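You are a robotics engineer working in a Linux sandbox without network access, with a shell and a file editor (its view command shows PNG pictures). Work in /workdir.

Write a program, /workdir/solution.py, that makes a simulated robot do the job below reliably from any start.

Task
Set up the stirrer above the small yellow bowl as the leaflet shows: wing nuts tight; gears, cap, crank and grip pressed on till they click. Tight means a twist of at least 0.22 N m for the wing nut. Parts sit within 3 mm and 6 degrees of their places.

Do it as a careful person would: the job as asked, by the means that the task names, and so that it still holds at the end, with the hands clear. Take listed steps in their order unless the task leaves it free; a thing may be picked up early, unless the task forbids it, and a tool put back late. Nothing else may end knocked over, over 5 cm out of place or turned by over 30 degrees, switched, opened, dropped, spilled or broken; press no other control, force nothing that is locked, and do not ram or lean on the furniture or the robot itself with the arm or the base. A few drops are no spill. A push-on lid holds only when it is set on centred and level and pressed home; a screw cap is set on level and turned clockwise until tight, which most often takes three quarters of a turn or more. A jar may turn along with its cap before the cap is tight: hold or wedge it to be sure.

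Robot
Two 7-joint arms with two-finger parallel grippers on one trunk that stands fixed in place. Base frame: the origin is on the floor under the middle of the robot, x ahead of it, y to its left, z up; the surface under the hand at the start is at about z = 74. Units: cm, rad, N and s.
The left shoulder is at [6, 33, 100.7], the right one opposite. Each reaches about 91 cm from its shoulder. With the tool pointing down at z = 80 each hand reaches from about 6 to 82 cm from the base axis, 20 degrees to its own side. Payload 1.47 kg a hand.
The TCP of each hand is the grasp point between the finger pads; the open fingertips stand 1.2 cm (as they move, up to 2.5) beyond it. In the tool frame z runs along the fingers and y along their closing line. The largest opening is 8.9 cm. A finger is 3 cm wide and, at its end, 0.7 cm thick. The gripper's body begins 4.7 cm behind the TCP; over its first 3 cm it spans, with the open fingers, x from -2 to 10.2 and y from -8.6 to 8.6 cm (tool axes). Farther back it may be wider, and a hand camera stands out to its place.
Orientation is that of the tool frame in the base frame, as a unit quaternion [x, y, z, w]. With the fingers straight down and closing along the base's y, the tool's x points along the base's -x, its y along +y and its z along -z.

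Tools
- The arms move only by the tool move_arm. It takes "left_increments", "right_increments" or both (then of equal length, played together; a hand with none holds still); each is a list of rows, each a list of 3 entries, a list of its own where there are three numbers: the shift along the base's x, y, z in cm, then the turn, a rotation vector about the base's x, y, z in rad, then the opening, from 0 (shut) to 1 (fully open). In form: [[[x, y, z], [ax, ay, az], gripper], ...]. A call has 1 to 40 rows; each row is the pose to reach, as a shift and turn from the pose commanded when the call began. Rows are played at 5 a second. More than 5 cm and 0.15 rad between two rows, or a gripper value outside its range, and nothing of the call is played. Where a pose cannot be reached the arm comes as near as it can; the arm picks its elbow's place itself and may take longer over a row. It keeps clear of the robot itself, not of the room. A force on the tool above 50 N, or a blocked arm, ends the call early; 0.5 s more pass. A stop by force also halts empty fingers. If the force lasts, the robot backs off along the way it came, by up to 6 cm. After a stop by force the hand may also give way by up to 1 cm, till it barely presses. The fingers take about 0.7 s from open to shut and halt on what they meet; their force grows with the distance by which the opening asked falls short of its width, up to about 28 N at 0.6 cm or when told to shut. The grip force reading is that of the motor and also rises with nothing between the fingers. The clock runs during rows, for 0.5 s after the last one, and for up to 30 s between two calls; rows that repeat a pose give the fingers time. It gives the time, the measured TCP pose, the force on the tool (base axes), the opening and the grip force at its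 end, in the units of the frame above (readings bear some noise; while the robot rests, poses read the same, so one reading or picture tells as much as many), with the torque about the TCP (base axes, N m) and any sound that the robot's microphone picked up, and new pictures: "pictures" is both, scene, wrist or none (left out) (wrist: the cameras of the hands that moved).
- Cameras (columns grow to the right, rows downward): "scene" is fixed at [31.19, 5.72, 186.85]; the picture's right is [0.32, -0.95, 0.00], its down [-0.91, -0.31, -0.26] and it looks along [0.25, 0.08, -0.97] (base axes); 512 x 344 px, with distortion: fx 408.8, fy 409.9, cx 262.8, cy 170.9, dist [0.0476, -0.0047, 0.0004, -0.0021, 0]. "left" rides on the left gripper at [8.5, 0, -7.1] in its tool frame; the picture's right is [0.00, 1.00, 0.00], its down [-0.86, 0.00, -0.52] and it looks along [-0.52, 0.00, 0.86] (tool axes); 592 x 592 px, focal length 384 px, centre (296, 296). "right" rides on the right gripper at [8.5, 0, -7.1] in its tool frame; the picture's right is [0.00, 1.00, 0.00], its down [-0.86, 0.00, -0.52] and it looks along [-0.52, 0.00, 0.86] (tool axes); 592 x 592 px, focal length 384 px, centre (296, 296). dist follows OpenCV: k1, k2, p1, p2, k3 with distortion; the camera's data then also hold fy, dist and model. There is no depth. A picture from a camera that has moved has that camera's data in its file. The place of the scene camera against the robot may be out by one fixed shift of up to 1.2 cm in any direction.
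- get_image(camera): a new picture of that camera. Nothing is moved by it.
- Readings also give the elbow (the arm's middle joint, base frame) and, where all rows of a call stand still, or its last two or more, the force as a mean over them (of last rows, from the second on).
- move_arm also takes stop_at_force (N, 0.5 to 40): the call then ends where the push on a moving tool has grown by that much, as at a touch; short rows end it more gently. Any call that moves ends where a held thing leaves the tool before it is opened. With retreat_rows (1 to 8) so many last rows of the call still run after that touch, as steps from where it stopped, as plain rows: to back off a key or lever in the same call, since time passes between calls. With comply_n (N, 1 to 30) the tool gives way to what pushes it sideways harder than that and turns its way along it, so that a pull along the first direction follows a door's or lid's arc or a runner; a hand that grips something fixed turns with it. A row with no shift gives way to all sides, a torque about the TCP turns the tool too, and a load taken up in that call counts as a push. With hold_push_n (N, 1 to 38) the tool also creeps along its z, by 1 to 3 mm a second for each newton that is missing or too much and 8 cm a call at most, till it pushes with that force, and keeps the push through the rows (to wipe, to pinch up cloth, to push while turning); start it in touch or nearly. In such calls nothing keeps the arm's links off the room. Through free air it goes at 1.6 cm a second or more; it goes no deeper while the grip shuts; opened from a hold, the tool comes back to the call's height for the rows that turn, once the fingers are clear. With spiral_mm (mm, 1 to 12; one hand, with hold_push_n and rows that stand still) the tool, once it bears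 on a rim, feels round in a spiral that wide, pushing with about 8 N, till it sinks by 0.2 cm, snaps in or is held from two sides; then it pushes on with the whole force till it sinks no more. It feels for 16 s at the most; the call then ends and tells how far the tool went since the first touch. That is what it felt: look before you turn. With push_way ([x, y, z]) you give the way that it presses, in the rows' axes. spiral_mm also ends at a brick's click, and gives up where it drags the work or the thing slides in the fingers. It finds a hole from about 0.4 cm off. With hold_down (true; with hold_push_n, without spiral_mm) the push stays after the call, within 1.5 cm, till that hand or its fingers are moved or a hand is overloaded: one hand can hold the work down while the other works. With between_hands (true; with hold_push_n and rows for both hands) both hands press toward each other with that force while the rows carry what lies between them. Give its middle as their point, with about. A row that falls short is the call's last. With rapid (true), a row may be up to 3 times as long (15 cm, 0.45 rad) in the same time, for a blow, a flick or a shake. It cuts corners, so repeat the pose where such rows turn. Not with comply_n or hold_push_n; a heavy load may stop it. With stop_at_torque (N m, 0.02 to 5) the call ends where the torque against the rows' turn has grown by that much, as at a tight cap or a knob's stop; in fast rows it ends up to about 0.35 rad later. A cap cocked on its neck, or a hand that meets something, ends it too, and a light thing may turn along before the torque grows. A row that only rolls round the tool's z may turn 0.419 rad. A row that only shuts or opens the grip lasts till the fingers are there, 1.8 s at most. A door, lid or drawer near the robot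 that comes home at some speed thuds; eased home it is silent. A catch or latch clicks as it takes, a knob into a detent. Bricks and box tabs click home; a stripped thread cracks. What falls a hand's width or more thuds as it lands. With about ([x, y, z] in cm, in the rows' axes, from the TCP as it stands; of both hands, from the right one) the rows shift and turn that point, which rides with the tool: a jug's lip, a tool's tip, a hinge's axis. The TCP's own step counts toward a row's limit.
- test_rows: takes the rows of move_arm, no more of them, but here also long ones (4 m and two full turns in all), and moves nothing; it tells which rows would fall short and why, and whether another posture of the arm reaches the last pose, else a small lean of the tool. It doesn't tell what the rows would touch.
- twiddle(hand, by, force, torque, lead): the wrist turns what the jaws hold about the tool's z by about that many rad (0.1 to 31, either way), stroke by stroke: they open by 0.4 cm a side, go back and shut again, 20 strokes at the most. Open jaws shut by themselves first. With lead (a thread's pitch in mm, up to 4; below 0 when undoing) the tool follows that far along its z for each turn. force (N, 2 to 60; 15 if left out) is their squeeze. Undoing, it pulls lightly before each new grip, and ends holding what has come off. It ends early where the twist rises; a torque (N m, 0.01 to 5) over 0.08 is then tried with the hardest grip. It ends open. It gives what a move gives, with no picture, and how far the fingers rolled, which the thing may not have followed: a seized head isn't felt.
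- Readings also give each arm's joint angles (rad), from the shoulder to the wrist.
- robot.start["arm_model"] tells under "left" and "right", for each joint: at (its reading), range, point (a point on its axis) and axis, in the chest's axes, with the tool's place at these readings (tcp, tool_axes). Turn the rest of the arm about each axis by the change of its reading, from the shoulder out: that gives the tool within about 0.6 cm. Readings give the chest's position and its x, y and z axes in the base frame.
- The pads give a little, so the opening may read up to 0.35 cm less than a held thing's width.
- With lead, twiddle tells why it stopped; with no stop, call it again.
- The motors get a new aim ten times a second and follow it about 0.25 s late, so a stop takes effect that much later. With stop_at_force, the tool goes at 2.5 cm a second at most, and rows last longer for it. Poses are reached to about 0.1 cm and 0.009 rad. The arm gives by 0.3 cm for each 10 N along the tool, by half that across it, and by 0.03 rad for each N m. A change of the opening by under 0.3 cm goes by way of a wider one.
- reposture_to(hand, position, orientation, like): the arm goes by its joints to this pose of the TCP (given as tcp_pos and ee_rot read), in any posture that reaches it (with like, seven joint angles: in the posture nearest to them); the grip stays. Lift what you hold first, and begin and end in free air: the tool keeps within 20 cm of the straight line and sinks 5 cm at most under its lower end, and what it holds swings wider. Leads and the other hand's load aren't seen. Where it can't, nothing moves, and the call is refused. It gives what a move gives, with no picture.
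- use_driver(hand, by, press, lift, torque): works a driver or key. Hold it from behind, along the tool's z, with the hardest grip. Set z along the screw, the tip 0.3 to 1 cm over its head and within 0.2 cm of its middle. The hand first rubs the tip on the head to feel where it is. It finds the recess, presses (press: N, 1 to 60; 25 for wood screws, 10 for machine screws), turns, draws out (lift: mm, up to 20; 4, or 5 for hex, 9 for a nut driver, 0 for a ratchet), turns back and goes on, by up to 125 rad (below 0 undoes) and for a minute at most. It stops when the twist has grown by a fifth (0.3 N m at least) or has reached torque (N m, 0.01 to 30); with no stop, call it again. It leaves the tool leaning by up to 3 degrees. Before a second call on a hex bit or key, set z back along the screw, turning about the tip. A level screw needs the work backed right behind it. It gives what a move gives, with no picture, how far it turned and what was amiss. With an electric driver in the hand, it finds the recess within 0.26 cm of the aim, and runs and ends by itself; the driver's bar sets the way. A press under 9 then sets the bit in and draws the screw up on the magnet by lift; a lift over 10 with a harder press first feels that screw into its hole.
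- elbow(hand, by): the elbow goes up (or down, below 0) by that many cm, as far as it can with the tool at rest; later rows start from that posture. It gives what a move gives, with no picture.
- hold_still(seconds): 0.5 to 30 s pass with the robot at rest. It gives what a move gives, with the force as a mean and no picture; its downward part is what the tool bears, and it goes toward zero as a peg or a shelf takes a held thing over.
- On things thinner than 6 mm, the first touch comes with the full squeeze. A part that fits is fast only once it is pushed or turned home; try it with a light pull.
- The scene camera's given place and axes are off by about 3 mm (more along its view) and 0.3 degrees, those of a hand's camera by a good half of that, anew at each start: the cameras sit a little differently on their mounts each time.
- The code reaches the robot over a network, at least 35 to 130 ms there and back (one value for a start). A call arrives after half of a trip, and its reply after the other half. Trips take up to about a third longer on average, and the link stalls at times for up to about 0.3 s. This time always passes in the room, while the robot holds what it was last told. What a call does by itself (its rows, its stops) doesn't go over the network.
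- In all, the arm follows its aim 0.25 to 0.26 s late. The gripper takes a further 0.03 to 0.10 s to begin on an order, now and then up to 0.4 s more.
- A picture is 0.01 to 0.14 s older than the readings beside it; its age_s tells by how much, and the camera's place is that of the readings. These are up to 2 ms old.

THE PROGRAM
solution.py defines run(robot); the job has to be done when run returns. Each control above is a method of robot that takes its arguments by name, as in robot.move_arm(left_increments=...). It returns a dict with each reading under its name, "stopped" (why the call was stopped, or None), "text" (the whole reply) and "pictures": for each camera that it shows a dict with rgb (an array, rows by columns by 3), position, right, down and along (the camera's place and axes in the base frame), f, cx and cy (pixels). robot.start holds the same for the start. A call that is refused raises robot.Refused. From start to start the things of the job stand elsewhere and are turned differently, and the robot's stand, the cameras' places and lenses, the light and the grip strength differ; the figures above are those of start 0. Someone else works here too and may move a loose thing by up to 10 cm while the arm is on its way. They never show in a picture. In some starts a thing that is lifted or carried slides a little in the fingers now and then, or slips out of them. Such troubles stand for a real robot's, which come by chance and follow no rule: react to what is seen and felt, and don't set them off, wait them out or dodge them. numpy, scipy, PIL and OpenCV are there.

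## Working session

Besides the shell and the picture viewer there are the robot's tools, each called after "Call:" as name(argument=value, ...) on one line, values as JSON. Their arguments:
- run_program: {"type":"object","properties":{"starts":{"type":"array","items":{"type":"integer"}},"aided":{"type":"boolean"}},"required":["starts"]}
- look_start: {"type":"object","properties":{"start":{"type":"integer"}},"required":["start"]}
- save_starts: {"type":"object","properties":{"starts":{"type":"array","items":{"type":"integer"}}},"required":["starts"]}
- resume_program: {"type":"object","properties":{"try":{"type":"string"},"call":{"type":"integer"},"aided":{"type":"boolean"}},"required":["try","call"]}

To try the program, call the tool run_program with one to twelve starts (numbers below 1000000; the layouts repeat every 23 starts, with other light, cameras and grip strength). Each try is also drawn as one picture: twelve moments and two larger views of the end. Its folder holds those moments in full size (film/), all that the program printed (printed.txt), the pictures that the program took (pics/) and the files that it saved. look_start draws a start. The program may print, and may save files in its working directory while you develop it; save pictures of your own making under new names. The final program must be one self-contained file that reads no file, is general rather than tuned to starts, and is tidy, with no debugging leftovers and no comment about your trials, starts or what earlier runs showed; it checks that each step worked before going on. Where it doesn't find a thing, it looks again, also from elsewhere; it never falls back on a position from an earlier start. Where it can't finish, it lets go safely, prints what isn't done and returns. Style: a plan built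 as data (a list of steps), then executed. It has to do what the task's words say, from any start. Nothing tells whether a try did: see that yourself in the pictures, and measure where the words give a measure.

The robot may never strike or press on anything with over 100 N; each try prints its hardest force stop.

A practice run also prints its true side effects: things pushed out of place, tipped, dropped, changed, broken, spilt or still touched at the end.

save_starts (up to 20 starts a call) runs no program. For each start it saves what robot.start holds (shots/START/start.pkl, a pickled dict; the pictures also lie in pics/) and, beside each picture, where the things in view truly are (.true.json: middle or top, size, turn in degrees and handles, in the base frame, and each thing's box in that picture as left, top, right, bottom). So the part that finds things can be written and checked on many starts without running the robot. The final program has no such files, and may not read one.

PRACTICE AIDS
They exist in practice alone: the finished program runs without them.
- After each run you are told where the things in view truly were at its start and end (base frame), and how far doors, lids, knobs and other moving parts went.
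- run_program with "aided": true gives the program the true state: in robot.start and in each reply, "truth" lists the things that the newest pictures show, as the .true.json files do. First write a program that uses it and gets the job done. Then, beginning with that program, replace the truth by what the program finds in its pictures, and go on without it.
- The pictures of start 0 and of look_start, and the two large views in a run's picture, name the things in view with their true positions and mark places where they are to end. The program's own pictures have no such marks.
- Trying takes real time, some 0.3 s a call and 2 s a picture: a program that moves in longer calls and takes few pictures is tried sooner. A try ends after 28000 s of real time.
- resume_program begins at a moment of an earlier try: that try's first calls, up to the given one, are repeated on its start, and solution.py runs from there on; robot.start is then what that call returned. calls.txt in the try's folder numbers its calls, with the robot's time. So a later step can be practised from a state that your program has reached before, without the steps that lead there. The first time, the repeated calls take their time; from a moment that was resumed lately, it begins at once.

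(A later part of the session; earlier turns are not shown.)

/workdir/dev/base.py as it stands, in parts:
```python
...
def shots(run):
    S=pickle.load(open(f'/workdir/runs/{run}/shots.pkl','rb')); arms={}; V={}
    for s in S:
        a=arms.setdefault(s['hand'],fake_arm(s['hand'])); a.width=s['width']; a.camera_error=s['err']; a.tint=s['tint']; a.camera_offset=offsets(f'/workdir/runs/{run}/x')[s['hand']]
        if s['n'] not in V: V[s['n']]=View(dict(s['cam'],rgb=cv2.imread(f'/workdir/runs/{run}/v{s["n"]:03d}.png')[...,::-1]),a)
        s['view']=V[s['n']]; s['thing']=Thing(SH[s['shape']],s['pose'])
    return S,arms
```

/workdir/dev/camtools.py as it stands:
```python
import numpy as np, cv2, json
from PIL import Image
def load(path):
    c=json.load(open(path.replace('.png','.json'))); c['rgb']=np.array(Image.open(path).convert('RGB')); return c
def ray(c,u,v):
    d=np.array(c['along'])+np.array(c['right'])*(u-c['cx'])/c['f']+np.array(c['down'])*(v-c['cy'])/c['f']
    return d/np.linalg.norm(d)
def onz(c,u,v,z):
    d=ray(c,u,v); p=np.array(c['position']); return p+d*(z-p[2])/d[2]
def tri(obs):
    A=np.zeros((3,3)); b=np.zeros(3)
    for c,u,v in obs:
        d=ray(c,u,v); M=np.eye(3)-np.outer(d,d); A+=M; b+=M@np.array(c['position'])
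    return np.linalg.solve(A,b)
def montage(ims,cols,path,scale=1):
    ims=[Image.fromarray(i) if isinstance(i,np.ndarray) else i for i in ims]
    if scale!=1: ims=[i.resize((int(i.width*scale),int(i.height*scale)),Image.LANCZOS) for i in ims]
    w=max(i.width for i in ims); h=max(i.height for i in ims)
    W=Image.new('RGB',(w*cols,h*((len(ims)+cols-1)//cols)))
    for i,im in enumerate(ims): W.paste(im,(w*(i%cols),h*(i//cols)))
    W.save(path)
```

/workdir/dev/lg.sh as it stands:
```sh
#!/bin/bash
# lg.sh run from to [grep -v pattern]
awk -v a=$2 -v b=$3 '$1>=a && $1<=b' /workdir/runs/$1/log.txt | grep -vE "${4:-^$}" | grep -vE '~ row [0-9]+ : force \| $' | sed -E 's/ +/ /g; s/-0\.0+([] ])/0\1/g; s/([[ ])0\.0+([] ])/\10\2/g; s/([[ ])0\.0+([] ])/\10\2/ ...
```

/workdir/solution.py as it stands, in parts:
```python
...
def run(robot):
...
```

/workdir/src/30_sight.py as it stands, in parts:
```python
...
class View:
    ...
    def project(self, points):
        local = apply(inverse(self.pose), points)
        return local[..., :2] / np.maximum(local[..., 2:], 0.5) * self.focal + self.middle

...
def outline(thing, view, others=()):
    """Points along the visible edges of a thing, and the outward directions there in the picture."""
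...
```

```bash
cd /workdir; dev/lg.sh 019_start7 150 600 'stirrer [0-9]|hover|closed|above'
```

```text
150 T short spacer [48.7, 28.3, 95.1] 170.0 0
150 held spacer d[.09 -.07 .11][.1 .2 0] edge .82 col .90 #11
150 carrier tips d[.02 -.01 0][0 0 0] edge .47 #11
155 sunk spacer d[-.01 0 5.30][0 .2 .1] w 2.18 F[-.4 -.9 -.6]
156 sunk spacer d[.07 .03 4.50][0 .2 .1] w 2.18 F[0 -.2 1.2]
159 wiggle .13 spacer w 2.18 F[-.7 -.1 .3]
161 sunk spacer d[.05 .04 3.90][.1 0 .2] w 2.18 F[.4 .9 .7]
164 sunk spacer d[.08 -.03 .06][0 -.1 .2] w 2.18 F[-.4 -1.3 3.4]
168 T short spacer [48.7, 28.5, 84.6] 170.0 0
168 mounted spacer d[.03 -.01 -.01][-.1 .1 0] edge .74 col .73 #12
168 carrier tips d[.04 -.02 0][0 0 0] edge .49 #12
168 == cp03 call 89 right spacer
168 route .1 spacer right True hold 0 cost .05 steep 0 open 4.2 at [65.5 -13.9 74.0]
179 anchor spacer d[0 -.02 0][0 0 0] edge .71 col .87 #14
183 T short spacer [50.4, 3.1, 94.9] -26.0 1
183 held spacer d[-.01 0 -.02][0 0 0] edge .84 col .96 #15
183 carrier tips d[.01 -.02 0][0 0 0] edge .48 #15
187 sunk spacer d[-.05 -.05 5.39][-.2 0 0] w 2.11 F[-.5 -.6 -.5]
189 sunk spacer d[0 -.08 4.02][-.2 -.1 0] w 2.11 F[-.6 -.5 0]
192 sunk spacer d[-.03 -.09 -.03][-.2 0 0] w 2.11 F[.5 -.4 .5]
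195 T short spacer [50.3, 2.9, 84.6] -27.0 0
195 mounted spacer d[.04 -.02 -.03][.3 .3 0] edge .70 col .80 #16
195 carrier tips d[.02 0 0][0 0 0] edge .48 #16
195 == cp04 call 107 bridge
195 route .2 bridge left True hold 0 cost .09 steep 0 open 7.2 at [33.2 14.3 74.0]
209 anchor bridge d[-.03 0 .01][0 0 0] edge .84 #18
213 T stirrer bridge [49.7, 15.7, 94.6] -87.0 0
213 held bridge d[.03 -.01 .01][-.1 0 -.1] edge .74 #19
213 carrier tips d[0 0 0][0 0 0] edge 0 #19
217 sunk bridge d[-.11 -.05 3.27][.2 -.1 .2] w 5.20 F[1.9 .2 -1.3]
218 sunk bridge d[-.09 -.10 2.84][-.1 0 .2] w 5.20 F[0 0 -1.1]
221 wiggle .13 bridge w 5.20 F[.4 -.2 -2.5]
222 sunk bridge d[-.11 -.04 2.81][0 -.1 .2] w 5.20 F[3.1 0 .2]
225 wiggle .2 bridge w 5.20 F[.8 .4 -2.0]
227 sunk bridge d[-.11 .03 1.83][0 -.1 .2] w 5.20 F[2.1 -.6 -1.0]
229 sunk bridge d[-.07 .04 .55][0 -.2 .2] w 5.20 F[1.1 -.3 -1.7]
231 wiggle .13 bridge w 5.20 F[1.7 1.7 1.6]
233 sunk bridge d[-.10 -.04 .57][0 -.1 .2] w 5.20 F[.9 1.3 1.3]
235 wiggle .2 bridge w 5.20 F[.5 1.0 2.8]
237 sunk bridge d[-.10 -.05 .56][0 -.1 .2] w 5.20 F[.2 .2 .7]
240 wiggle .3 bridge w 5.20 F[.4 .3 3.4]
241 sunk bridge d[-.08 0 .57][-.1 -.1 .2] w 5.20 F[-.3 -.4 1.8]
250 T stirrer bridge [49.5, 15.7, 93.7] 93.0 0
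250 T short spacer [48.7, 28.4, 84.6] 170.0 0
250 held bridge d[.04 -.04 -.61][.1 0 -.1] edge .76 #20
250 carrier tips d[0 0 0][0 0 0] edge 0 #20
255 sunk bridge d[.25 -.01 3.59][-.1 -.2 .1] w 5.20 F[-.5 -.8 2.5]
257 wiggle .13 bridge w 5.20 F[.1 -2.3 6.1]
259 sunk bridge d[.37 -.14 3.61][-.2 -.7 .3] w 5.20 F[.8 -1.9 9.9]
262 wiggle .2 bridge w 5.20 F[.6 -.3 11.7]
264 sunk bridge d[.53 -.21 3.59][-.3 -.5 .1] w 5.20 F[.1 .5 1.2]
266 wiggle .3 bridge w 5.20 F[1.2 .2 2.1]
268 sunk bridge d[.48 -.19 3.58][-.3 -.5 .1] w 5.20 F[.2 .6 1.4]
269 !! the bridge does not go on
274 T stirrer bridge [35.1, 5.9, 79.3] 90.0 0
274 held bridge d[.02 -.01 -.01][.1 0 .1] edge .78 #21
277 down bridge d[.02 .09 -.05][-.2 .1 .1] w 5.20 F[-2.0 .2 .9]
281 route .2 bridge right True hold 0 cost .09 steep 0 open 7.2 at [35.0 6.0 74.0]
288 T stirrer bridge [35.0, 6.2, 74.6] 90.0 0
294 T stirrer bridge [34.9, 6.1, 74.6] 90.0 0
294 anchor bridge d[.01 -.03 -.02][0 0 0] edge .71 #23
299 T stirrer bridge [49.6, 15.7, 94.4] 93.0 0
299 held bridge d[-.03 -.04 .01][0 0 -.1] edge .68 #24
299 carrier tips d[0 0 0][0 0 0] edge 0 #24
303 sunk bridge d[-.04 -.06 3.34][-.6 .2 0] w 5.20 F[.8 0 -1.5]
305 sunk bridge d[-.02 -.05 1.85][-.6 .2 0] w 5.20 F[-.5 -.3 -1.6]
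307 sunk bridge d[.04 -.07 .01][-.2 .2 0] w 5.20 F[-.8 -.3 -.6]
310 T stirrer bridge [49.6, 15.6, 86.3] 93.0 0
310 mounted bridge d[.07 -.04 -.11][.1 .3 0] edge .78 #25
310 carrier tips d[-.01 .09 0][0 0 0] edge .55 #25
310 == cp05 call 175 white beater
310 route 2.1 white beater left True hold 0 cost .41 steep .24 open 2.8 at [65.7 41.4 76.0]
325 anchor white beater d[.12 0 -.01][0 0 -.1] edge .51 col .94 #27
334 T white beater [49.4, 18.4, 99.1] -11.0 0
334 held white beater d[-.07 -.01 -.01][-.9 .4 0] edge .53 col .77 #28
334 carrier bridge d[0 0 0][0 0 0] edge 0 #28
338 sunk white beater d[.01 -.03 10.60][-.1 0 .1] w .75 F[-.5 -.2 -.9]
342 sunk white beater d[.15 .20 1.37][-.1 -.1 .1] w .75 F[1.0 -.3 .1]
349 T stirrer bridge [49.5, 15.6, 86.3] 94.0 0
349 T white beater [49.3, 18.4, 83.4] -20.0 0
349 T short spacer [48.7, 28.5, 84.6] 171.0 0
349 mounted white beater d[-.01 .03 .03][0 .4 0] edge .80 col .78 #29
349 carrier tips d[.01 0 0][0 0 0] edge .49 #29
349 == cp06 call 196 red beater
349 route 3.5 red beater left True hold 0 cost 1.69 steep .56 open 1.6 at [57.2 57.3 76.0]
361 anchor red beater d[.01 -.05 -.01][0 .1 0] edge .48 col .92 #31
368 T red beater [49.1, 12.5, 99.1] -41.0 3
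368 held red beater d[-.23 -.15 -.18][-1.4 2.6 0] edge .45 col .92 #32
368 carrier bridge d[0 0 0][0 0 0] edge 0 #32
372 sunk red beater d[.12 .08 10.61][.3 .1 .3] w .78 F[-.1 .4 -.8]
378 sunk red beater d[.01 .07 .22][.2 .2 .4] w .78 F[-2.1 -1.9 .5]
384 T stirrer bridge [49.5, 15.7, 86.3] 94.0 0
384 T red beater [49.8, 13.0, 83.9] -41.0 0
384 T white beater [49.4, 18.5, 83.4] -20.0 0
384 mounted red beater d[.06 .07 -.01][0 .3 0] edge .71 col .88 #33
384 carrier tips d[.02 0 0][0 0 0] edge .37 #33
384 == cp07 call 216 left gear
384 route .1 gear left True hold 0 cost .08 steep 0 open 4.2 at [31.9 -19.0 74.0]
393 anchor gear d[.01 0 0][0 0 0] edge .47 col .50 #35
398 T beater gear [49.3, 18.6, 99.8] 28.0 0
398 held gear d[.02 .01 .03][0 0 0] edge .55 col .41 #36
398 carrier tips d[.06 .02 0][0 0 0] edge .51 #36
404 sunk gear d[-.16 .04 2.67][.1 .1 -.2] w 2.18 F[-.5 -.2 -.5]
406 sunk gear d[-.15 -.11 .39][.1 .1 -.3] w 2.18 F[.7 .8 -.6]
408 ~ | heard: snap
408 pressed 10 gear d[0 -.10 0][0 -.3 -.2] w 2.18 F[-1.5 .9 7.6]
411 T red beater [49.8, 12.9, 83.9] -41.0 0
411 T white beater [49.4, 18.4, 83.4] -23.0 0
411 T beater gear [49.4, 18.4, 89.3] 28.0 0
411 mounted gear d[-.04 -.07 .03][.1 -.1 0] edge .40 col .62 #37
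411 carrier tips d[.02 -.05 0][0 0 0] edge .34 #37
411 == cp08 call 235 right gear
411 route .2 gear left True hold 0 cost .20 steep 0 open 4.2 at [41.0 -24.0 74.0]
421 anchor gear d[0 .02 0][0 0 0] edge .46 col .63 #39
426 T beater gear [49.8, 12.8, 100.9] 54.0 0
426 held gear d[.03 -.02 0][0 0 0] edge .52 col .44 #40
426 carrier tips d[.04 -.03 0][0 0 0] edge .47 #40
431 sunk gear d[-.01 .03 3.53][-.3 .2 .2] w 2.19 F[.5 -.8 -.1]
434 sunk gear d[-.07 .10 .49][-.3 .2 .2] w 2.19 F[-.9 -.8 .8]
436 ~ | heard: snap
436 pressed 10 gear d[0 .02 -.03][-.4 0 .2] w 2.19 F[-3.3 1.2 7.3]
439 T stirrer bridge [49.6, 15.7, 86.3] 93.0 0
439 T red beater [49.7, 12.9, 83.9] -31.0 0
439 T short spacer [50.2, 2.9, 84.6] -27.0 0
439 T white beater [49.4, 18.4, 83.4] -22.0 0
439 T short spacer [48.8, 28.5, 84.6] 172.0 0
439 T beater gear [49.7, 12.9, 89.3] 63.0 0
439 T beater gear [49.4, 18.4, 89.3] 29.0 0
439 mounted gear d[-.08 -.04 .05][.1 0 0] edge .44 col .66 #41
439 carrier tips d[-.01 -.07 0][0 0 0] edge .47 #41
439 == cp09 call 254 crank
439 route .5 crank right True hold 0 cost .38 steep .39 open 4.2 at [49.9 -30.0 74.4]
454 anchor crank d[-.04 -.01 0][0 0 0] edge .45 col .94 #43
462 held crank d[-.02 -.09 -.02][-1.2 -.1 -.2] edge .70 col .66 #44
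462 carrier tips d[-.08 .03 0][0 0 0] edge .54 #44
467 sunk crank d[0 .22 1.74][-.2 .1 .1] w 2.21 F[0 -.5 3.1]
474 ~ row 2 : it sank and bears again, or is held from two sides | the right tool went since the first touch: [.05, -.38, -1.74] /
474 spiral crank d[.06 -.11 -.02][.6 .2 .1] w 2.21 F[-.3 -.2 6.3]
477 T red beater [49.8, 12.8, 83.9] -31.0 0
477 T beater gear [49.8, 12.8, 89.3] 63.0 0
477 mounted crank d[.06 -.04 .16][.1 -.6 .5] edge .59 col .82 #45
477 carrier tips d[0 0 0][0 0 0] edge 0 #45
477 carrier tips d[0 -.11 0][0 0 0] edge .43 #45
477 == cp10 call 273 cap
477 route .1 cap left True hold 0 cost .07 steep 0 open 3.6 at [36.0 -12.6 74.0]
493 anchor cap d[-.03 .02 0][0 0 0] edge .57 col .76 #47
499 T spindle cap [50.0, 18.3, 96.6] 162.0 0
499 held cap d[.01 -.01 .03][0 0 0] edge .69 col .85 #48
499 carrier tips d[.03 -.06 0][0 0 0] edge .42 #48
504 sunk cap d[-.14 -.02 .42][.1 .2 -.1] w 1.61 F[.6 1.2 .6]
506 ~ | heard: snap
506 pressed 10 cap d[-.07 -.02 .01][.1 0 -.1] w 1.61 F[-1.2 .7 7.5]
510 T beater gear [49.8, 12.8, 89.3] 64.0 0
510 T spindle cap [49.4, 18.4, 91.1] 162.0 0
510 mounted cap d[-.08 -.02 .06][0 -.2 0] edge .73 col .58 #49
510 carrier tips d[0 0 0][0 0 0] edge 0 #49
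510 == cp11 call 293 grip
510 route 0 grip left True hold 0 cost .02 steep 0 open 4.5 at [49.7 -6.3 74.0]
523 anchor grip d[-.01 .04 .01][0 0 0] edge .48 col .84 #51
527 held grip d[.04 -.04 .03][0 0 0] edge .67 col .79 #52
527 carrier tips d[-.01 .11 0][0 0 0] edge .45 #52
533 sunk grip d[.08 .10 1.16][.2 -.2 .1] w 2.50 F[.1 .5 -.4]
534 sunk grip d[.02 .06 .41][.1 -.2 .1] w 2.50 F[.5 -.1 -.1]
536 ~ | heard: snap
536 pressed 10 grip d[.17 -.19 -.09][.1 -.8 0] w 2.50 F[.1 -1.2 6.1]
540 T red beater [49.7, 12.9, 83.9] -29.0 0
540 T beater gear [49.7, 12.9, 89.3] 65.0 0
540 mounted grip d[.06 .06 .05][-.3 -.4 0] edge .71 col .76 #53
540 carrier tips d[0 0 0][0 0 0] edge 0 #53
```

View /workdir/runs/019_start7/film.png

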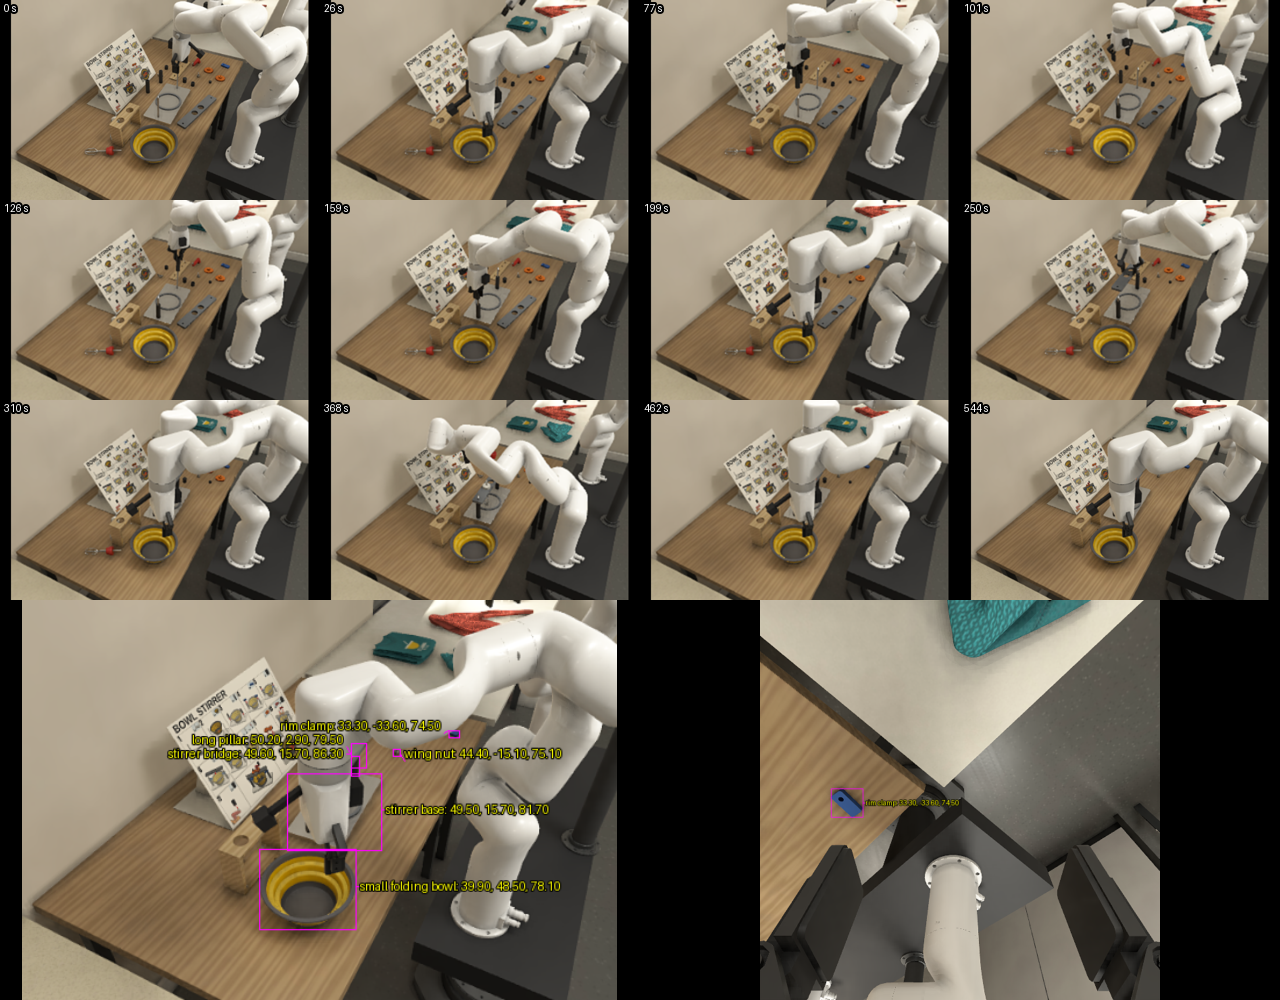

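```bash
cd /workdir; for r in runs/019*; do echo "== $r $(stat -c %y $r/log.txt | cut -c12-19)"; grep -E '!!|wiggle|spiral' $r/log.txt | awk '{printf "%s ", ($2=="!!"? $0 "\n" : $1":"$2":"($2=="spiral"?$3:$4))}' ; echo; done; ls runs/019_start19 | grep -v '^v0' | tr '\n' ' '
```

```text
== runs/019_start10 21:50:20
121:wiggle:pillar 128:wiggle:pillar 137:wiggle:pillar 203:wiggle:spacer 210:wiggle:spacer 216:wiggle:spacer 251:wiggle:bridge 352:spiral:gear 356:spiral:gear 540:spiral:crank 
== runs/019_start11 21:51:02
84:wiggle:pillar 94:wiggle:pillar 124:wiggle:pillar 129:wiggle:pillar 136:wiggle:pillar 146:wiggle:pillar 176:wiggle:spacer   224 !! the bridge slipped out
   242 !! the bridge slipped out
 279:wiggle:bridge 283:wiggle:bridge 288:wiggle:bridge 295:wiggle:bridge 300:wiggle:bridge 306:wiggle:bridge 492:spiral:gear 531:spiral:crank 603:spiral:grip 
== runs/019_start13 21:46:33

== runs/019_start14 21:55:00
88:wiggle:pillar 93:wiggle:pillar 97:wiggle:pillar 103:wiggle:pillar 109:wiggle:pillar 113:wiggle:pillar 117:wiggle:pillar 131:wiggle:pillar 136:wiggle:pillar 168:wiggle:pillar 177:wiggle:pillar 206:wiggle:spacer 213:wiggle:spacer 217:wiggle:spacer 222:wiggle:spacer 228:wiggle:spacer 257:wiggle:spacer 262:wiggle:spacer 269:wiggle:spacer 273:wiggle:spacer 278:wiggle:spacer 322:wiggle:bridge 329:wiggle:bridge   354 !! the white beater slipped out
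   384 !! the fingers missed the white beater
 522:spiral:gear 603:spiral:crank 641:spiral:cap 
== runs/019_start15 21:54:09
88:wiggle:pillar 95:wiggle:pillar 99:wiggle:pillar 132:wiggle:pillar 165:wiggle:spacer 171:wiggle:spacer 226:wiggle:bridge 233:wiggle:bridge 239:wiggle:bridge 242:wiggle:bridge 246:wiggle:bridge   257 !! the bridge is not home
 279:wiggle:bridge   607 !! the grip is not home
   632 !! the grip slipped out
 
== runs/019_start16 21:53:49
   69 !! the bowl is not where it was
 124:wiggle:pillar 162:wiggle:pillar 275:wiggle:spacer 309:wiggle:spacer 314:wiggle:spacer 318:wiggle:spacer 357:wiggle:bridge 536:wiggle:wing 541:wiggle:wing 
== runs/019_start19 21:54:11
139:wiggle:spacer 144:wiggle:spacer 149:wiggle:spacer 153:wiggle:spacer 158:wiggle:spacer 164:wiggle:spacer 195:wiggle:spacer 437:spiral:cap   492 !! the grip is not home
   584 !! the grip is not where it was
   674 !! the grip is not where it was
 
== runs/019_start4 21:49:46
173:wiggle:spacer 202:wiggle:bridge 209:wiggle:bridge 314:spiral:gear 374:spiral:crank 408:spiral:cap 442:spiral:grip 451:spiral:grip   480 !! the grip is not home
   480 !! there is no way to take the grip
   480 !! there is no way to take the grip
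   480 !! there is no way to take the grip
   480 !! there is no way to take the grip
   480 !! there is no way to take the grip
   480 !! there is no way to take the grip
   480 !! there is no way to take the grip
   480 !! there is no way to take the grip
   480 !! there is no way to take the grip
   480 !! there is no way to take the grip
   480 !! there is no way to take the grip
   480 !! there is no way to take the grip
   480 !! there is no way to take the grip
   480 !! there is no way to take the grip
   480 !! there is no way to take the grip
 
== runs/019_start7 21:49:47
84:wiggle:pillar 118:wiggle:pillar 124:wiggle:pillar 159:wiggle:spacer 221:wiggle:bridge 225:wiggle:bridge 231:wiggle:bridge 235:wiggle:bridge 240:wiggle:bridge 257:wiggle:bridge 262:wiggle:bridge 266:wiggle:bridge   269 !! the bridge does not go on
 474:spiral:crank 
== runs/019_start8 21:53:52
188:wiggle:rim 223:wiggle:rim 315:wiggle:bridge 321:wiggle:bridge 382:wiggle:wing 
cp00.pkl cp01.pkl cp02.pkl cp03.pkl cp04.pkl cp05.pkl cp06.pkl cp07.pkl cp08.pkl cp09.pkl cp10.pkl cp11.pkl log.txt offsets.pkl pics printed.txt search1.pkl search10.pkl search11.pkl search12.pkl search13.pkl search14.pkl search15.pkl search16.pkl search17.pkl search18.pkl search19.pkl search2.pkl search20.pkl search21.pkl search22.pkl search23.pkl search24.pkl search3.pkl search4.pkl search5.pkl search6.pkl search7.pkl search8.pkl search9.pkl shots.pkl solution.py views.pkl 
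```

```bash
cd /workdir; cat /sys/fs/cgroup/memory.events /sys/fs/cgroup/memory.peak /sys/fs/cgroup/memory.max 2>/dev/null | tr '\n' ' '; dmesg 2>/dev/null | tail -3; df -h /workdir | tail -1; du -sh runs; echo; dev/lg.sh 019_start4 285 481 'stirrer [0-9]|hover|closed|above|T (short|long|stirrer b)|no way'
```

```text
/dev/vda        252G  6.4G   75G   8% /
5.0G	runs

292 T red beater [44.0, 7.6, 83.9] 99.0 0
292 T white beater [44.1, 13.2, 83.4] -136.0 0
292 mounted red beater d[-.05 -.03 .03][0 -.1 0] edge .73 col .92 #28
292 carrier tips d[.02 .01 0][0 0 0] edge .37 #28
292 == cp07 call 159 left gear
292 route .1 gear left True hold 0 cost .07 steep 0 open 4.2 at [31.4 -14.0 74.0]
300 anchor gear d[0 -.05 0][0 0 0] edge .46 col .78 #30
305 T beater gear [44.3, 13.1, 99.6] 172.0 0
305 held gear d[.05 -.20 -.20][-6.1 -1.7 0] edge .36 col .65 #31
305 carrier tips d[-.13 0 0][0 0 0] edge .50 #31
309 sunk gear d[-.07 -.05 2.56][-.1 -.1 .3] w 2.03 F[.6 -.3 -.3]
311 sunk gear d[-.03 -.06 1.87][-.2 0 .3] w 2.03 F[-.5 -.4 -.6]
314 ~ row 2 : it sank and bears again, or is held from two sides | the left tool went since the first touch: [.01, .09, -1.26] / h
314 spiral gear d[-.01 -.01 0][-1.0 0 .5] w 2.03 F[-.4 .2 3.8]
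318 T red beater [44.0, 7.7, 83.9] 101.0 0
318 T white beater [44.0, 13.3, 83.4] -129.0 0
318 T beater gear [44.0, 13.3, 89.3] 178.0 0
318 mounted gear d[-.08 .04 .10][-.6 .2 0] edge .29 col .89 #32
318 carrier tips d[-.05 0 0][0 0 0] edge .47 #32
318 == cp08 call 176 right gear
318 route .2 gear left True hold 0 cost .16 steep 0 open 4.2 at [31.2 -23.1 74.0]
326 anchor gear d[.02 .01 0][0 0 0] edge .49 col .63 #34
331 T beater gear [44.0, 7.6, 100.7] -149.0 0
331 held gear d[.01 -.04 -.02][0 0 0] edge .46 col .45 #35
331 carrier tips d[.08 .04 0][0 0 0] edge .50 #35
337 sunk gear d[.05 .02 3.45][-.1 -.2 .3] w 2.13 F[1.3 .1 -1.0]
339 sunk gear d[.04 .12 .52][-.1 -.2 .3] w 2.13 F[.8 -.2 .3]
341 ~ | heard: snap
341 pressed 10 gear d[.12 .03 -.02][-.3 -.5 .3] w 2.13 F[-2.4 1.5 7.1]
345 T red beater [44.1, 7.7, 83.9] 102.0 0
345 T beater gear [44.1, 7.7, 89.3] -148.0 0
345 mounted gear d[.03 .05 .03][.2 .2 0] edge .40 col .71 #36
345 carrier tips d[.08 .02 0][0 0 0] edge .47 #36
345 == cp09 call 194 crank
345 route .3 crank right True hold 0 cost .21 steep .21 open 4.2 at [43.8 -29.8 74.4]
358 anchor crank d[-.03 -.01 0][-.2 .4 1.1] edge .48 col .94 #38
364 held crank d[.01 -.23 .01][-3.1 .1 -.1] edge .59 col .85 #39
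364 carrier tips d[-.06 .10 0][0 0 0] edge .42 #39
370 sunk crank d[.11 .05 1.77][0 .1 -.1] w 2.19 F[.5 -.9 3.0]
374 ~ row 2 : it sank and bears again, or is held from two sides | the right tool went since the first touch: [-.18, -.25, -1.77] 
374 spiral crank d[-.10 -.20 0][-.1 -.4 .1] w 2.19 F[0 0 5.4]
378 T red beater [44.0, 7.6, 83.9] 78.0 0
378 T white beater [44.0, 13.3, 83.4] -164.0 0
378 T beater gear [44.0, 13.3, 89.3] 143.0 0
378 T beater gear [44.0, 7.6, 89.3] -172.0 0
378 mounted crank d[-.09 -.07 .14][.5 -.6 -.1] edge .60 col .77 #40
378 carrier tips d[0 0 0][0 0 0] edge 0 #40
378 carrier tips d[-.01 -.08 0][0 0 0] edge .34 #40
378 == cp10 call 212 cap
378 route .1 cap right True hold 0 cost .08 steep 0 open 3.6 at [67.0 -19.3 74.0]
390 anchor cap d[.03 .04 0][0 0 0] edge .61 col .77 #42
396 T spindle cap [44.0, 13.1, 96.6] -145.0 0
396 held cap d[.02 -.04 .02][0 0 0] edge .70 col .59 #43
396 carrier tips d[-.03 .11 0][0 0 0] edge .43 #43
402 sunk cap d[-.04 .15 .85][-.3 -.3 .1] w 1.56 F[-.7 -.3 .5]
408 ~ row 2 : it sank and bears again, or is held from two sides | the right tool went since the first touch: [.16, -.42, -.94] / 
408 spiral cap d[.12 -.21 -.10][.4 0 .1] w 1.56 F[-.5 -.3 6.8]
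412 T red beater [44.1, 7.5, 83.9] 83.0 0
412 T white beater [44.1, 13.2, 83.4] -159.0 0
412 T beater gear [44.1, 13.2, 89.3] 148.0 0
412 T beater gear [44.1, 7.5, 89.3] -168.0 0
412 T spindle cap [44.1, 13.2, 91.1] -152.0 0
412 mounted cap d[.02 -.03 .01][0 0 0] edge .66 col .57 #44
412 carrier tips d[0 0 0][0 0 0] edge 0 #44
412 == cp11 call 231 grip
412 route .2 grip right True hold 0 cost .10 steep .20 open 4.5 at [31.1 -34.0 74.0]
423 anchor grip d[.02 -.03 0][0 0 0] edge .72 col .71 #46
428 held grip d[-.06 -.02 -.03][0 0 0] edge .66 col .94 #47
428 carrier tips d[.03 .01 0][0 0 0] edge .10 #47
434 sunk grip d[-.03 0 1.36][.1 .3 0] w 2.45 F[.1 -.3 1.2]
442 ~ row 2 : it sank and bears again, or is held from two sides | the right tool went since the first touch: [.24, -.49, -.49]
442 spiral grip d[.31 -.60 .85][-1.3 -.3 -.6] w 2.45 F[.1 -2.7 7.4]
443 sunk grip d[.31 -.58 .93][-1.3 -.3 -.4] w 2.45 F[-.1 .1 -.8]
445 sunk grip d[.39 -.63 .84][-1.3 -.3 -.4] w 2.45 F[.1 -.6 2.2]
451 ~ row 2 : it sank and bears again, or is held from two sides | the right tool went since the first touch: [-.01, -.94, -2.31]
451 spiral grip d[.35 -1.74 -1.51][-4.2 -.4 -1.0] w 2.45 F[.1 -2.5 5.6]
453 sunk grip d[.35 -1.69 .44][-4.1 -.5 -.9] w 2.45 F[0 -1.0 -.3]
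455 pressed 10 grip d[.56 -1.75 -1.48][-4.1 -.7 -1.0] w 2.45 F[.1 -.8 2.5]
457 pressed 16 grip d[.63 -1.73 -1.70][-4.1 -.9 -1.0] w 2.45 F[-.6 -4.2 13.2]
458 pressed 22 grip d[.71 -1.76 -1.78][-3.9 -1.1 -1.0] w 2.45 F[-1.6 -6.5 20.6]
460 pressed 28 grip d[.81 -1.80 -1.87][-3.7 -1.2 -.9] w 2.45 F[-2.3 -8.4 26.1]
465 T red beater [43.9, 8.5, 84.7] 87.0 20
465 T white beater [44.0, 13.4, 83.4] -160.0 0
465 T beater gear [44.0, 13.4, 89.3] 147.0 0
465 T beater gear [44.2, 6.7, 89.9] -163.0 20
465 T spindle cap [44.0, 13.4, 91.1] -154.0 0
465 mounted grip d[-.02 -.03 .03][.2 -.1 0] edge .06 col .27 #48
468 mounted grip d[.04 0 -.03][.1 .1 0] edge .04 col .19 #49
473 mounted grip d[0 -.01 -.05][.1 .1 0] edge .08 col .41 #50
480 search 20 
480 !! the grip is not home
```

```bash
cd /workdir; cat dev/show.py | head -30; python dev/show.py 019_start4 2 400 45 46 47 48 49 50; dev/lg.sh 019_start15 545 700 'stirrer [0-9]|hover|closed|above|T (short|long|stirrer b|beater|white|spin)|no way'; echo; dev/lg.sh 019_start19 440 510 'stirrer [0-9]|hover|closed|above|T (short|long|stirrer b|beater|white|spin)|no way'
```

```text
"""show.py run scale crop n n n ... : pictures with the fitted outlines"""
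exec(open('/workdir/dev/base.py').read())
S,_=shots(sys.argv[1]); sc=float(sys.argv[2]); crop=int(sys.argv[3]); ims=[]
for n in map(int,sys.argv[4:]):
    ss=[s for s in S if s['n']==n]; v=ss[0]['view']; v.arm.camera_error=ss[0]['err']
    im=cv2.resize(v.rgb.astype(np.uint8),None,fx=sc,fy=sc,interpolation=cv2.INTER_CUBIC)
    for s,c in zip(ss,[(0,255,0),(255,0,255),(0,255,255),(255,0,0)]*3):
        for u,w in (v.project(outline(s['thing'],v,[x['thing'] for x in ss if x['shape']!=s['shape']])[0])+.5)*sc-.5: im[int(round(w)),int(round(u))]=c
    if crop:
        c=(v.project(ss[0]['thing'].heart)*sc).astype(int).clip(crop//2,int(592*sc)-crop//2); im=im[c[1]-crop//2:c[1]+crop//2,c[0]-crop//2:c[0]+crop//2].copy()
    cv2.putText(im,f'{n} {ss[0]["tag"]} {ss[0]["shape"]}',(4,14),0,.5,(255,255,0)); ims.append(im)
montage(ims,max(1,min(len(ims),1600//ims[0].shape[1])),'/workdir/pics/a.png',1)
549 sunk cap d[-.09 .21 .41][0 .1 0] w 1.56 F[-.9 -.8 .2]
551 ~ row 6 : the force on the tool passed its limit at 50 N (
551 pressed 10 cap d[.01 -.06 -.20][.1 0 0] w 1.56 F[-.8 -1.8 5.2]
555 T red beater [54.3, 16.2, 83.9] 54.0 0
555 mounted cap d[-.13 -.04 .09][.1 -.3 0] edge .71 col .59 #59
555 carrier tips d[0 0 0][0 0 0] edge 0 #59
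555 == cp11 call 326 grip
555 route .3 grip right True hold 0 cost .04 steep 0 open 4.5 at [61.2 -30.4 74.0]
568 anchor grip d[0 -.01 .01][0 0 0] edge .59 col .84 #61
572 held grip d[.01 .04 .04][0 0 0] edge .70 col .85 #62
572 carrier tips d[0 -.06 0][0 0 0] edge .10 #62
578 sunk grip d[.08 -.16 1.12][-.2 0 -.1] w 2.49 F[-.2 .1 -.4]
580 sunk grip d[.07 -.16 .46][-.2 0 -.1] w 2.49 F[-.7 .2 .3]
581 pressed 10 grip d[.30 -.23 -.06][.1 -.6 -.3] w 2.49 F[0 -2.0 6.7]
583 pressed 16 grip d[.10 -.16 -1.67][-.2 0 -.1] w 2.44 F[.1 -2.9 7.7]
585 pressed 22 grip d[.10 -.17 -5.35][-.2 0 -.1] w 2.44 F[.1 0 -.3]
587 pressed 28 grip d[.55 -.04 -6.47][.6 -1.0 -.3] w 2.44 F[-1.6 -2.9 12.7]
591 T red beater [54.5, 16.6, 83.9] 83.0 0
591 mounted grip d[.01 -.04 0][0 0 0] edge .06 col .04 #63
595 ~ | heard: thud
595 T red beater [54.5, 16.6, 83.9] 114.0 0
595 mounted grip d[-.03 .03 -.05][-.1 -.1 0] edge .09 col 0 #64
599 mounted grip d[-.03 -.06 -.05][.3 -.5 0] edge .04 col .03 #65
607 search 20 
607 !! the grip is not home
607 route grip left False hold 0 cost .92 steep .25 open 3.3 at [62.1 8.6 75.1]
623 anchor grip d[.02 .01 0][0 0 0] edge .12 col .59 #67
632 ~ row 25 : the held thing left the tool | heard: thud
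632 !! the grip slipped out
642 search 20 
642 route .2 grip left True hold 0 cost .08 steep 0 open 4.5 at [41.9 3.7 74.0]
652 anchor grip d[0 -.01 0][0 0 0] edge .65 col .69 #69

441 ~ | heard: snap
441 pressed 10 cap d[.22 -.02 -.31][-.3 -.7 0] w 1.54 F[-1.5 .7 7.0]
444 T red beater [50.0, 17.2, 83.9] -162.0 0
444 mounted cap d[-.01 .04 .02][0 -.1 0] edge .72 col .56 #47
444 carrier tips d[0 0 0][0 0 0] edge 0 #47
444 == cp11 call 266 grip
444 route .2 grip left True hold 0 cost .17 steep 0 open 4.5 at [37.0 -23.2 74.0]
456 anchor grip d[-.04 .08 .01][0 0 0] edge .61 col .96 #49
460 held grip d[0 0 .04][0 0 0] edge .74 col .87 #50
460 carrier tips d[-.02 .02 0][0 0 0] edge .02 #50
466 sunk grip d[.05 .06 1.00][-.2 -.1 0] w 2.44 F[-.2 -1.0 -1.0]
468 sunk grip d[.04 .07 .42][-.2 -.1 0] w 2.44 F[.5 .1 -.4]
469 pressed 10 grip d[.09 .06 -2.10][-.2 -.1 0] w 2.44 F[.3 .1 0]
471 pressed 16 grip d[.28 -.19 -4.96][-.1 -.5 0] w 2.44 F[-.1 -.5 3.1]
473 pressed 22 grip d[.16 0 -6.24][-.2 -.3 0] w 2.44 F[-2.0 -1.8 14.0]
474 pressed 28 grip d[.65 -.24 -6.65][-.8 -1.3 0] w 2.44 F[-2.5 .9 21.5]
479 T red beater [49.8, 17.4, 84.1] -49.0 5
479 mounted grip d[.02 .08 .01][-.1 .1 0] edge .07 col .03 #51
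482 T red beater [49.7, 17.7, 83.9] -104.0 0
482 mounted grip d[.02 .04 -.01][.2 -.5 0] edge .10 col .23 #52
486 mounted grip d[.03 .08 -.07][.1 -.4 0] edge .07 col .33 #53
492 search 20 
492 !! the grip is not home
501 search 20 
508 search 20 
```

View /workdir/pics/a.png

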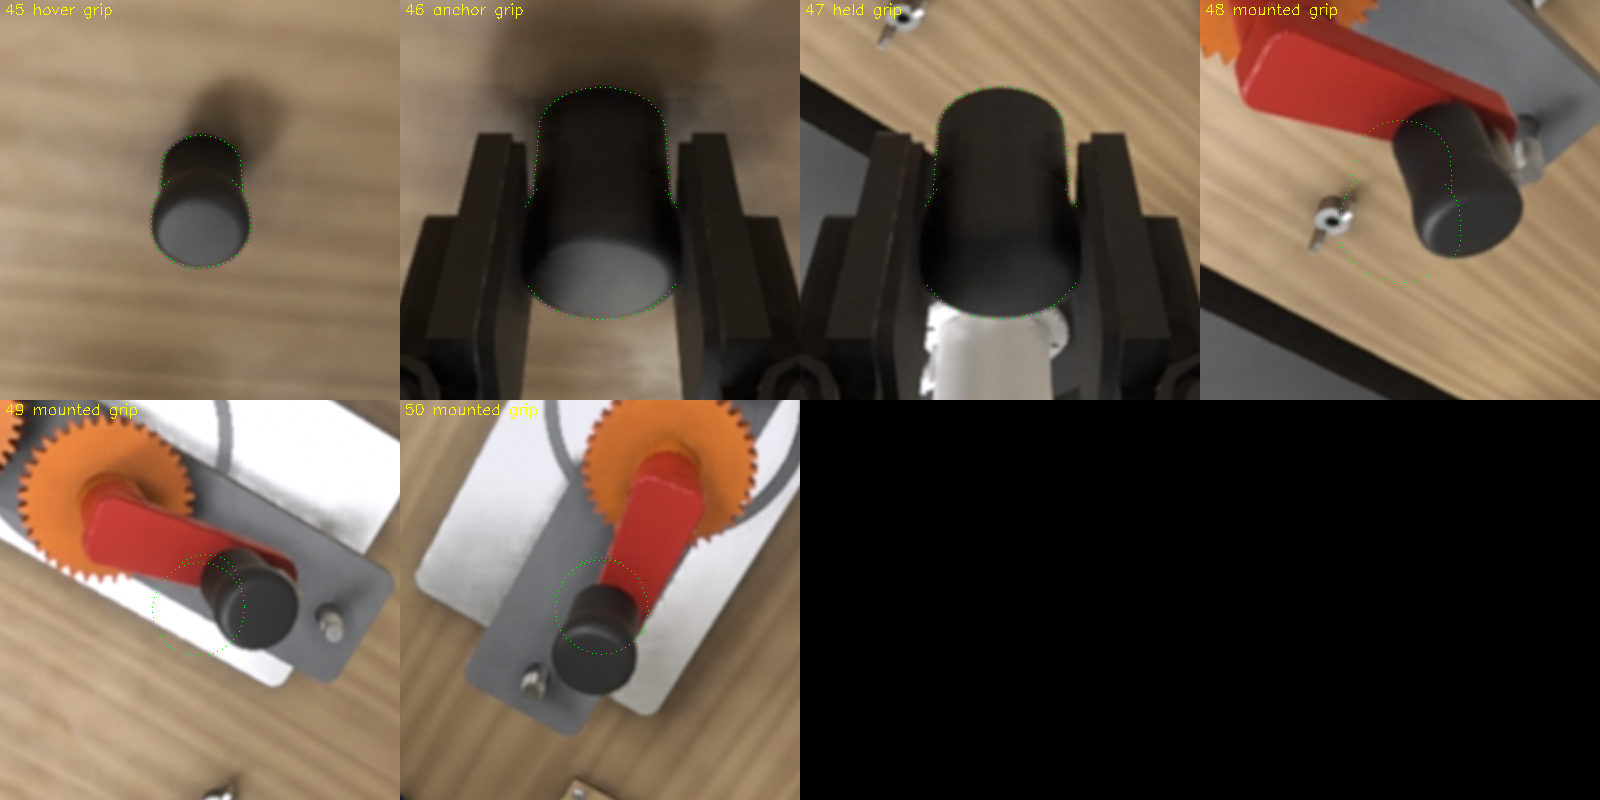

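```bash
cd /workdir; cat > dev/v_multi.py <<'E'
"""v_multi.py scale crop run:n[:k] ... : pictures with fitted outlines, centred on the k-th shot"""
exec(open('/workdir/dev/base.py').read())
sc=float(sys.argv[1]); crop=int(sys.argv[2]); ims=[]; cache={}
for a in sys.argv[3:]:
    run,n,*k=a.split(':'); n=int(n)
    if '_' not in run: run=run.replace('.','_start')
    if run not in cache: cache[run]=shots(run)[0]
    ss=[s for s in cache[run] if s['n']==n]; v=ss[0]['view']; v.arm.camera_error=ss[0]['err']
    im=cv2.resize(v.rgb.astype(np.uint8),None,fx=sc,fy=sc,interpolation=cv2.INTER_CUBIC)
    for s,c in zip(ss,[(0,255,0),(255,0,255),(0,255,255),(255,0,0)]*3):
        for u,w in (v.project(outline(s['thing'],v,[x['thing'] for x in ss if x['shape']!=s['shape']])[0])+.5)*sc-.5: im[int(round(w)),int(round(u))]=c
    if crop:
        c=(v.project(ss[int(k[0]) if k else 0]['thing'].heart)*sc).astype(int).clip(crop//2,int(592*sc)-crop//2); im=im[c[1]-crop//2:c[1]+crop//2,c[0]-crop//2:c[0]+crop//2].copy()
    cv2.putText(im,f'{run[-7:]} {n} {ss[0]["tag"]} {ss[0]["shape"]}',(4,14),0,.45,(255,255,0)); ims.append(im)
montage(ims,max(1,min(len(ims),1600//ims[0].shape[1])),'/workdir/pics/a.png',1)
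E
python dev/v_multi.py 2 400 019.4:47:1 019.15:62:1 019.19:50:1 019.7:52:1; for s in 10 11 13; do dev/lg.sh 019_start$s 0 900 'stirrer [0-9]|hover|closed|above|T (short|long|stirrer b|beater|white|spin)|no way' | sed -n '/cp09/,$p' | grep -vE 'route|anchor|== '; echo; done
```

```text
415 held crank d[-.03 -.02 .09][-1.6 .6 .2] edge .61 col .90 #39
418 down crank d[.12 -.11 2.78][-.1 -.1 -.2] w 6.89 F[.5 .9 -.7]
428 search 20 
454 held crank d[-.04 .11 .08][-.1 .2 .3] edge .63 col .83 #42
458 down crank d[0 .12 2.74][.1 -.2 -.2] w 6.86 F[.1 .4 -1.1]
467 search 20 
492 held crank d[.02 .02 .09][.7 .3 -1.1] edge .75 col .84 #45
496 down crank d[.01 .05 2.65][.1 -.1 .3] w 6.94 F[-.1 -.9 -.3]
507 search 20 
529 held crank d[0 .01 .03][0 0 0] edge .62 col .72 #48
529 carrier tips d[-.01 .07 0][0 0 0] edge .49 #48
535 sunk crank d[.10 .01 1.75][-.1 0 .1] w 2.19 F[1.1 .6 .9]
540 ~ row 2 : it sank and bears again, or is held from two sides | the left tool went since the first touch: [-.2, -.16, -1.82] / 
540 spiral crank d[-.02 -.13 -.03][.2 0 .1] w 2.19 F[-.4 .3 5.7]
544 T red beater [50.6, 14.3, 83.9] -4.0 0
544 mounted crank d[-.05 -.01 .17][.3 -.1 -.4] edge .66 col .75 #49
544 carrier tips d[0 0 0][0 0 0] edge 0 #49
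544 carrier tips d[.01 -.12 0][0 0 0] edge .42 #49
551 T stirrer crank [50.7, 12.0, 92.5] -86.0 0
564 held cap d[-.01 -.01 0][0 0 0] edge .78 col .80 #52
564 carrier tips d[.03 .02 0][0 0 0] edge .40 #52
570 sunk cap d[-.08 -.08 .40][-.4 .1 -.2] w 1.57 F[0 -.2 .1]
571 ~ | heard: snap
571 pressed 10 cap d[.05 -.08 0][-.3 -.1 -.2] w 1.57 F[-2.1 1.6 7.6]
575 T stirrer crank [50.8, 12.0, 92.5] -86.0 0
575 mounted cap d[-.04 -.03 .02][0 -.1 0] edge .73 col .58 #53
575 carrier tips d[0 0 0][0 0 0] edge 0 #53
592 held grip d[.04 -.02 .07][0 0 0] edge .72 col .73 #56
592 carrier tips d[0 .02 0][0 0 0] edge .51 #56
598 sunk grip d[-.03 .05 .94][0 -.1 .1] w 2.37 F[-.5 .3 -.6]
600 sunk grip d[-.12 0 .53][0 0 .1] w 2.37 F[.6 .2 -1.2]
601 ~ | heard: snap
601 pressed 10 grip d[.08 -.19 -.09][0 -.4 0] w 2.37 F[-.4 -1.2 6.7]
606 T red beater [50.6, 14.4, 83.9] -5.0 0
606 T stirrer crank [50.7, 12.0, 92.5] -87.0 0
606 mounted grip d[-.05 .03 .05][0 -.3 0] edge .70 col .64 #57
606 carrier tips d[0 0 0][0 0 0] edge 0 #57

518 held crank d[.01 .07 0][0 0 -.1] edge .57 col .82 #46
518 carrier tips d[-.09 -.01 0][0 0 0] edge .57 #46
522 sunk crank d[.08 .10 1.81][.2 -.1 -.1] w 2.19 F[.7 -.6 .3]
531 ~ row 2 : it sank and bears again, or is held from two sides | the left tool went since the first touch: [-.05, .12, -1.93] / 
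531 spiral crank d[.14 .17 -.14][-.3 -.2 -.1] w 2.19 F[-.4 .1 6.6]
535 T red beater [50.1, 12.3, 83.9] 9.0 0
535 mounted crank d[.11 .10 .15][.2 -.1 .2] edge .65 col .75 #47
535 carrier tips d[0 0 0][0 0 0] edge 0 #47
535 carrier tips d[0 -.15 0][0 0 0] edge .56 #47
558 held cap d[-.03 0 0][0 0 0] edge .74 col .96 #50
558 carrier tips d[-.10 -.04 0][0 0 0] edge .57 #50
565 sunk cap d[0 -.03 .49][-.3 .1 .2] w 1.59 F[-.3 .4 -1.2]
567 pressed 10 cap d[.10 .04 .11][0 -.3 0] w 1.59 F[-.3 -1.4 6.4]
569 ~ | heard: snap
569 pressed 16 cap d[.16 .07 -.37][0 -.4 .1] w 1.58 F[-1.4 -3.4 12.7]
573 mounted cap d[.02 .05 .03][-.3 .1 0] edge .73 col .53 #51
573 carrier tips d[0 0 0][0 0 0] edge 0 #51
590 held grip d[.03 .06 -.01][0 0 0] edge .73 col .90 #54
590 carrier tips d[0 .01 0][0 0 0] edge .53 #54
596 sunk grip d[-.08 .11 1.39][-.1 -.1 -.3] w 2.46 F[-.1 -1.3 4.5]
603 ~ row 2 : it sank and bears again, or is held from two sides | the right tool went since the first touch: [-.09, -.56, -.71] /
603 spiral grip d[-.14 -.29 -.12][2.4 .1 -.1] w 2.46 F[-.1 -1.7 6.6]
606 T red beater [50.0, 12.3, 83.9] -1.0 0
606 mounted grip d[-.09 .05 1.16][-.3 -.6 0] edge .14 col .52 #55
606 carrier tips d[0 0 0][0 0 0] edge 0 #55

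375 held crank d[0 .01 .01][0 0 0] edge .72 col .96 #42
379 down crank d[-.01 .01 0][0 -.2 .1] w 2.14 F[.2 -.1 -.2]
409 held crank d[0 .01 .02][0 0 0] edge .54 col .75 #45
409 carrier tips d[-.07 -.03 0][0 0 0] edge .51 #45
413 sunk crank d[-.02 -.05 1.46][-.2 .3 .1] w 2.20 F[.5 -.1 -.1]
415 sunk crank d[-.02 -.02 .46][-.2 .3 .1] w 2.20 F[-.1 .6 .3]
417 ~ | heard: snap
417 pressed 10 crank d[.02 -.03 .04][-.1 .4 0] w 2.20 F[-1.8 .1 7.4]
421 T red beater [52.9, 27.7, 83.9] 41.0 0
421 mounted crank d[.01 .05 .17][.1 -.2 .5] edge .68 col .78 #46
421 carrier tips d[0 0 0][0 0 0] edge 0 #46
421 carrier tips d[-.01 -.12 0][0 0 0] edge .57 #46
441 held cap d[.02 .01 -.01][.1 2.4 0] edge .65 col .87 #49
441 carrier tips d[.05 .02 0][0 0 0] edge .34 #49
446 sunk cap d[-.01 .02 .42][-.2 0 -.1] w 1.59 F[-.9 .1 .3]
447 ~ | heard: snap
447 pressed 10 cap d[.04 .02 .01][-.2 -.1 -.1] w 1.59 F[-2.0 -.4 7.9]
452 mounted cap d[0 .01 .03][0 0 0] edge .71 col .53 #50
452 carrier tips d[0 0 0][0 0 0] edge 0 #50
468 held grip d[.02 -.02 .06][0 0 0] edge .73 col .90 #53
468 carrier tips d[.01 .08 0][0 0 0] edge .38 #53
474 sunk grip d[.04 .01 1.05][0 .2 0] w 2.43 F[-.2 .6 .7]
476 sunk grip d[.03 -.04 .42][0 .2 0] w 2.43 F[-.2 .5 -.1]
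478 ~ | heard: snap
478 pressed 10 grip d[.20 -.17 -.04][.1 -.4 0] w 2.43 F[-.6 -1.3 7.0]
482 T red beater [52.9, 27.7, 83.9] 42.0 0
482 mounted grip d[.03 .09 .04][-.2 -.3 0] edge .74 col .89 #54
482 carrier tips d[0 0 0][0 0 0] edge 0 #54
```

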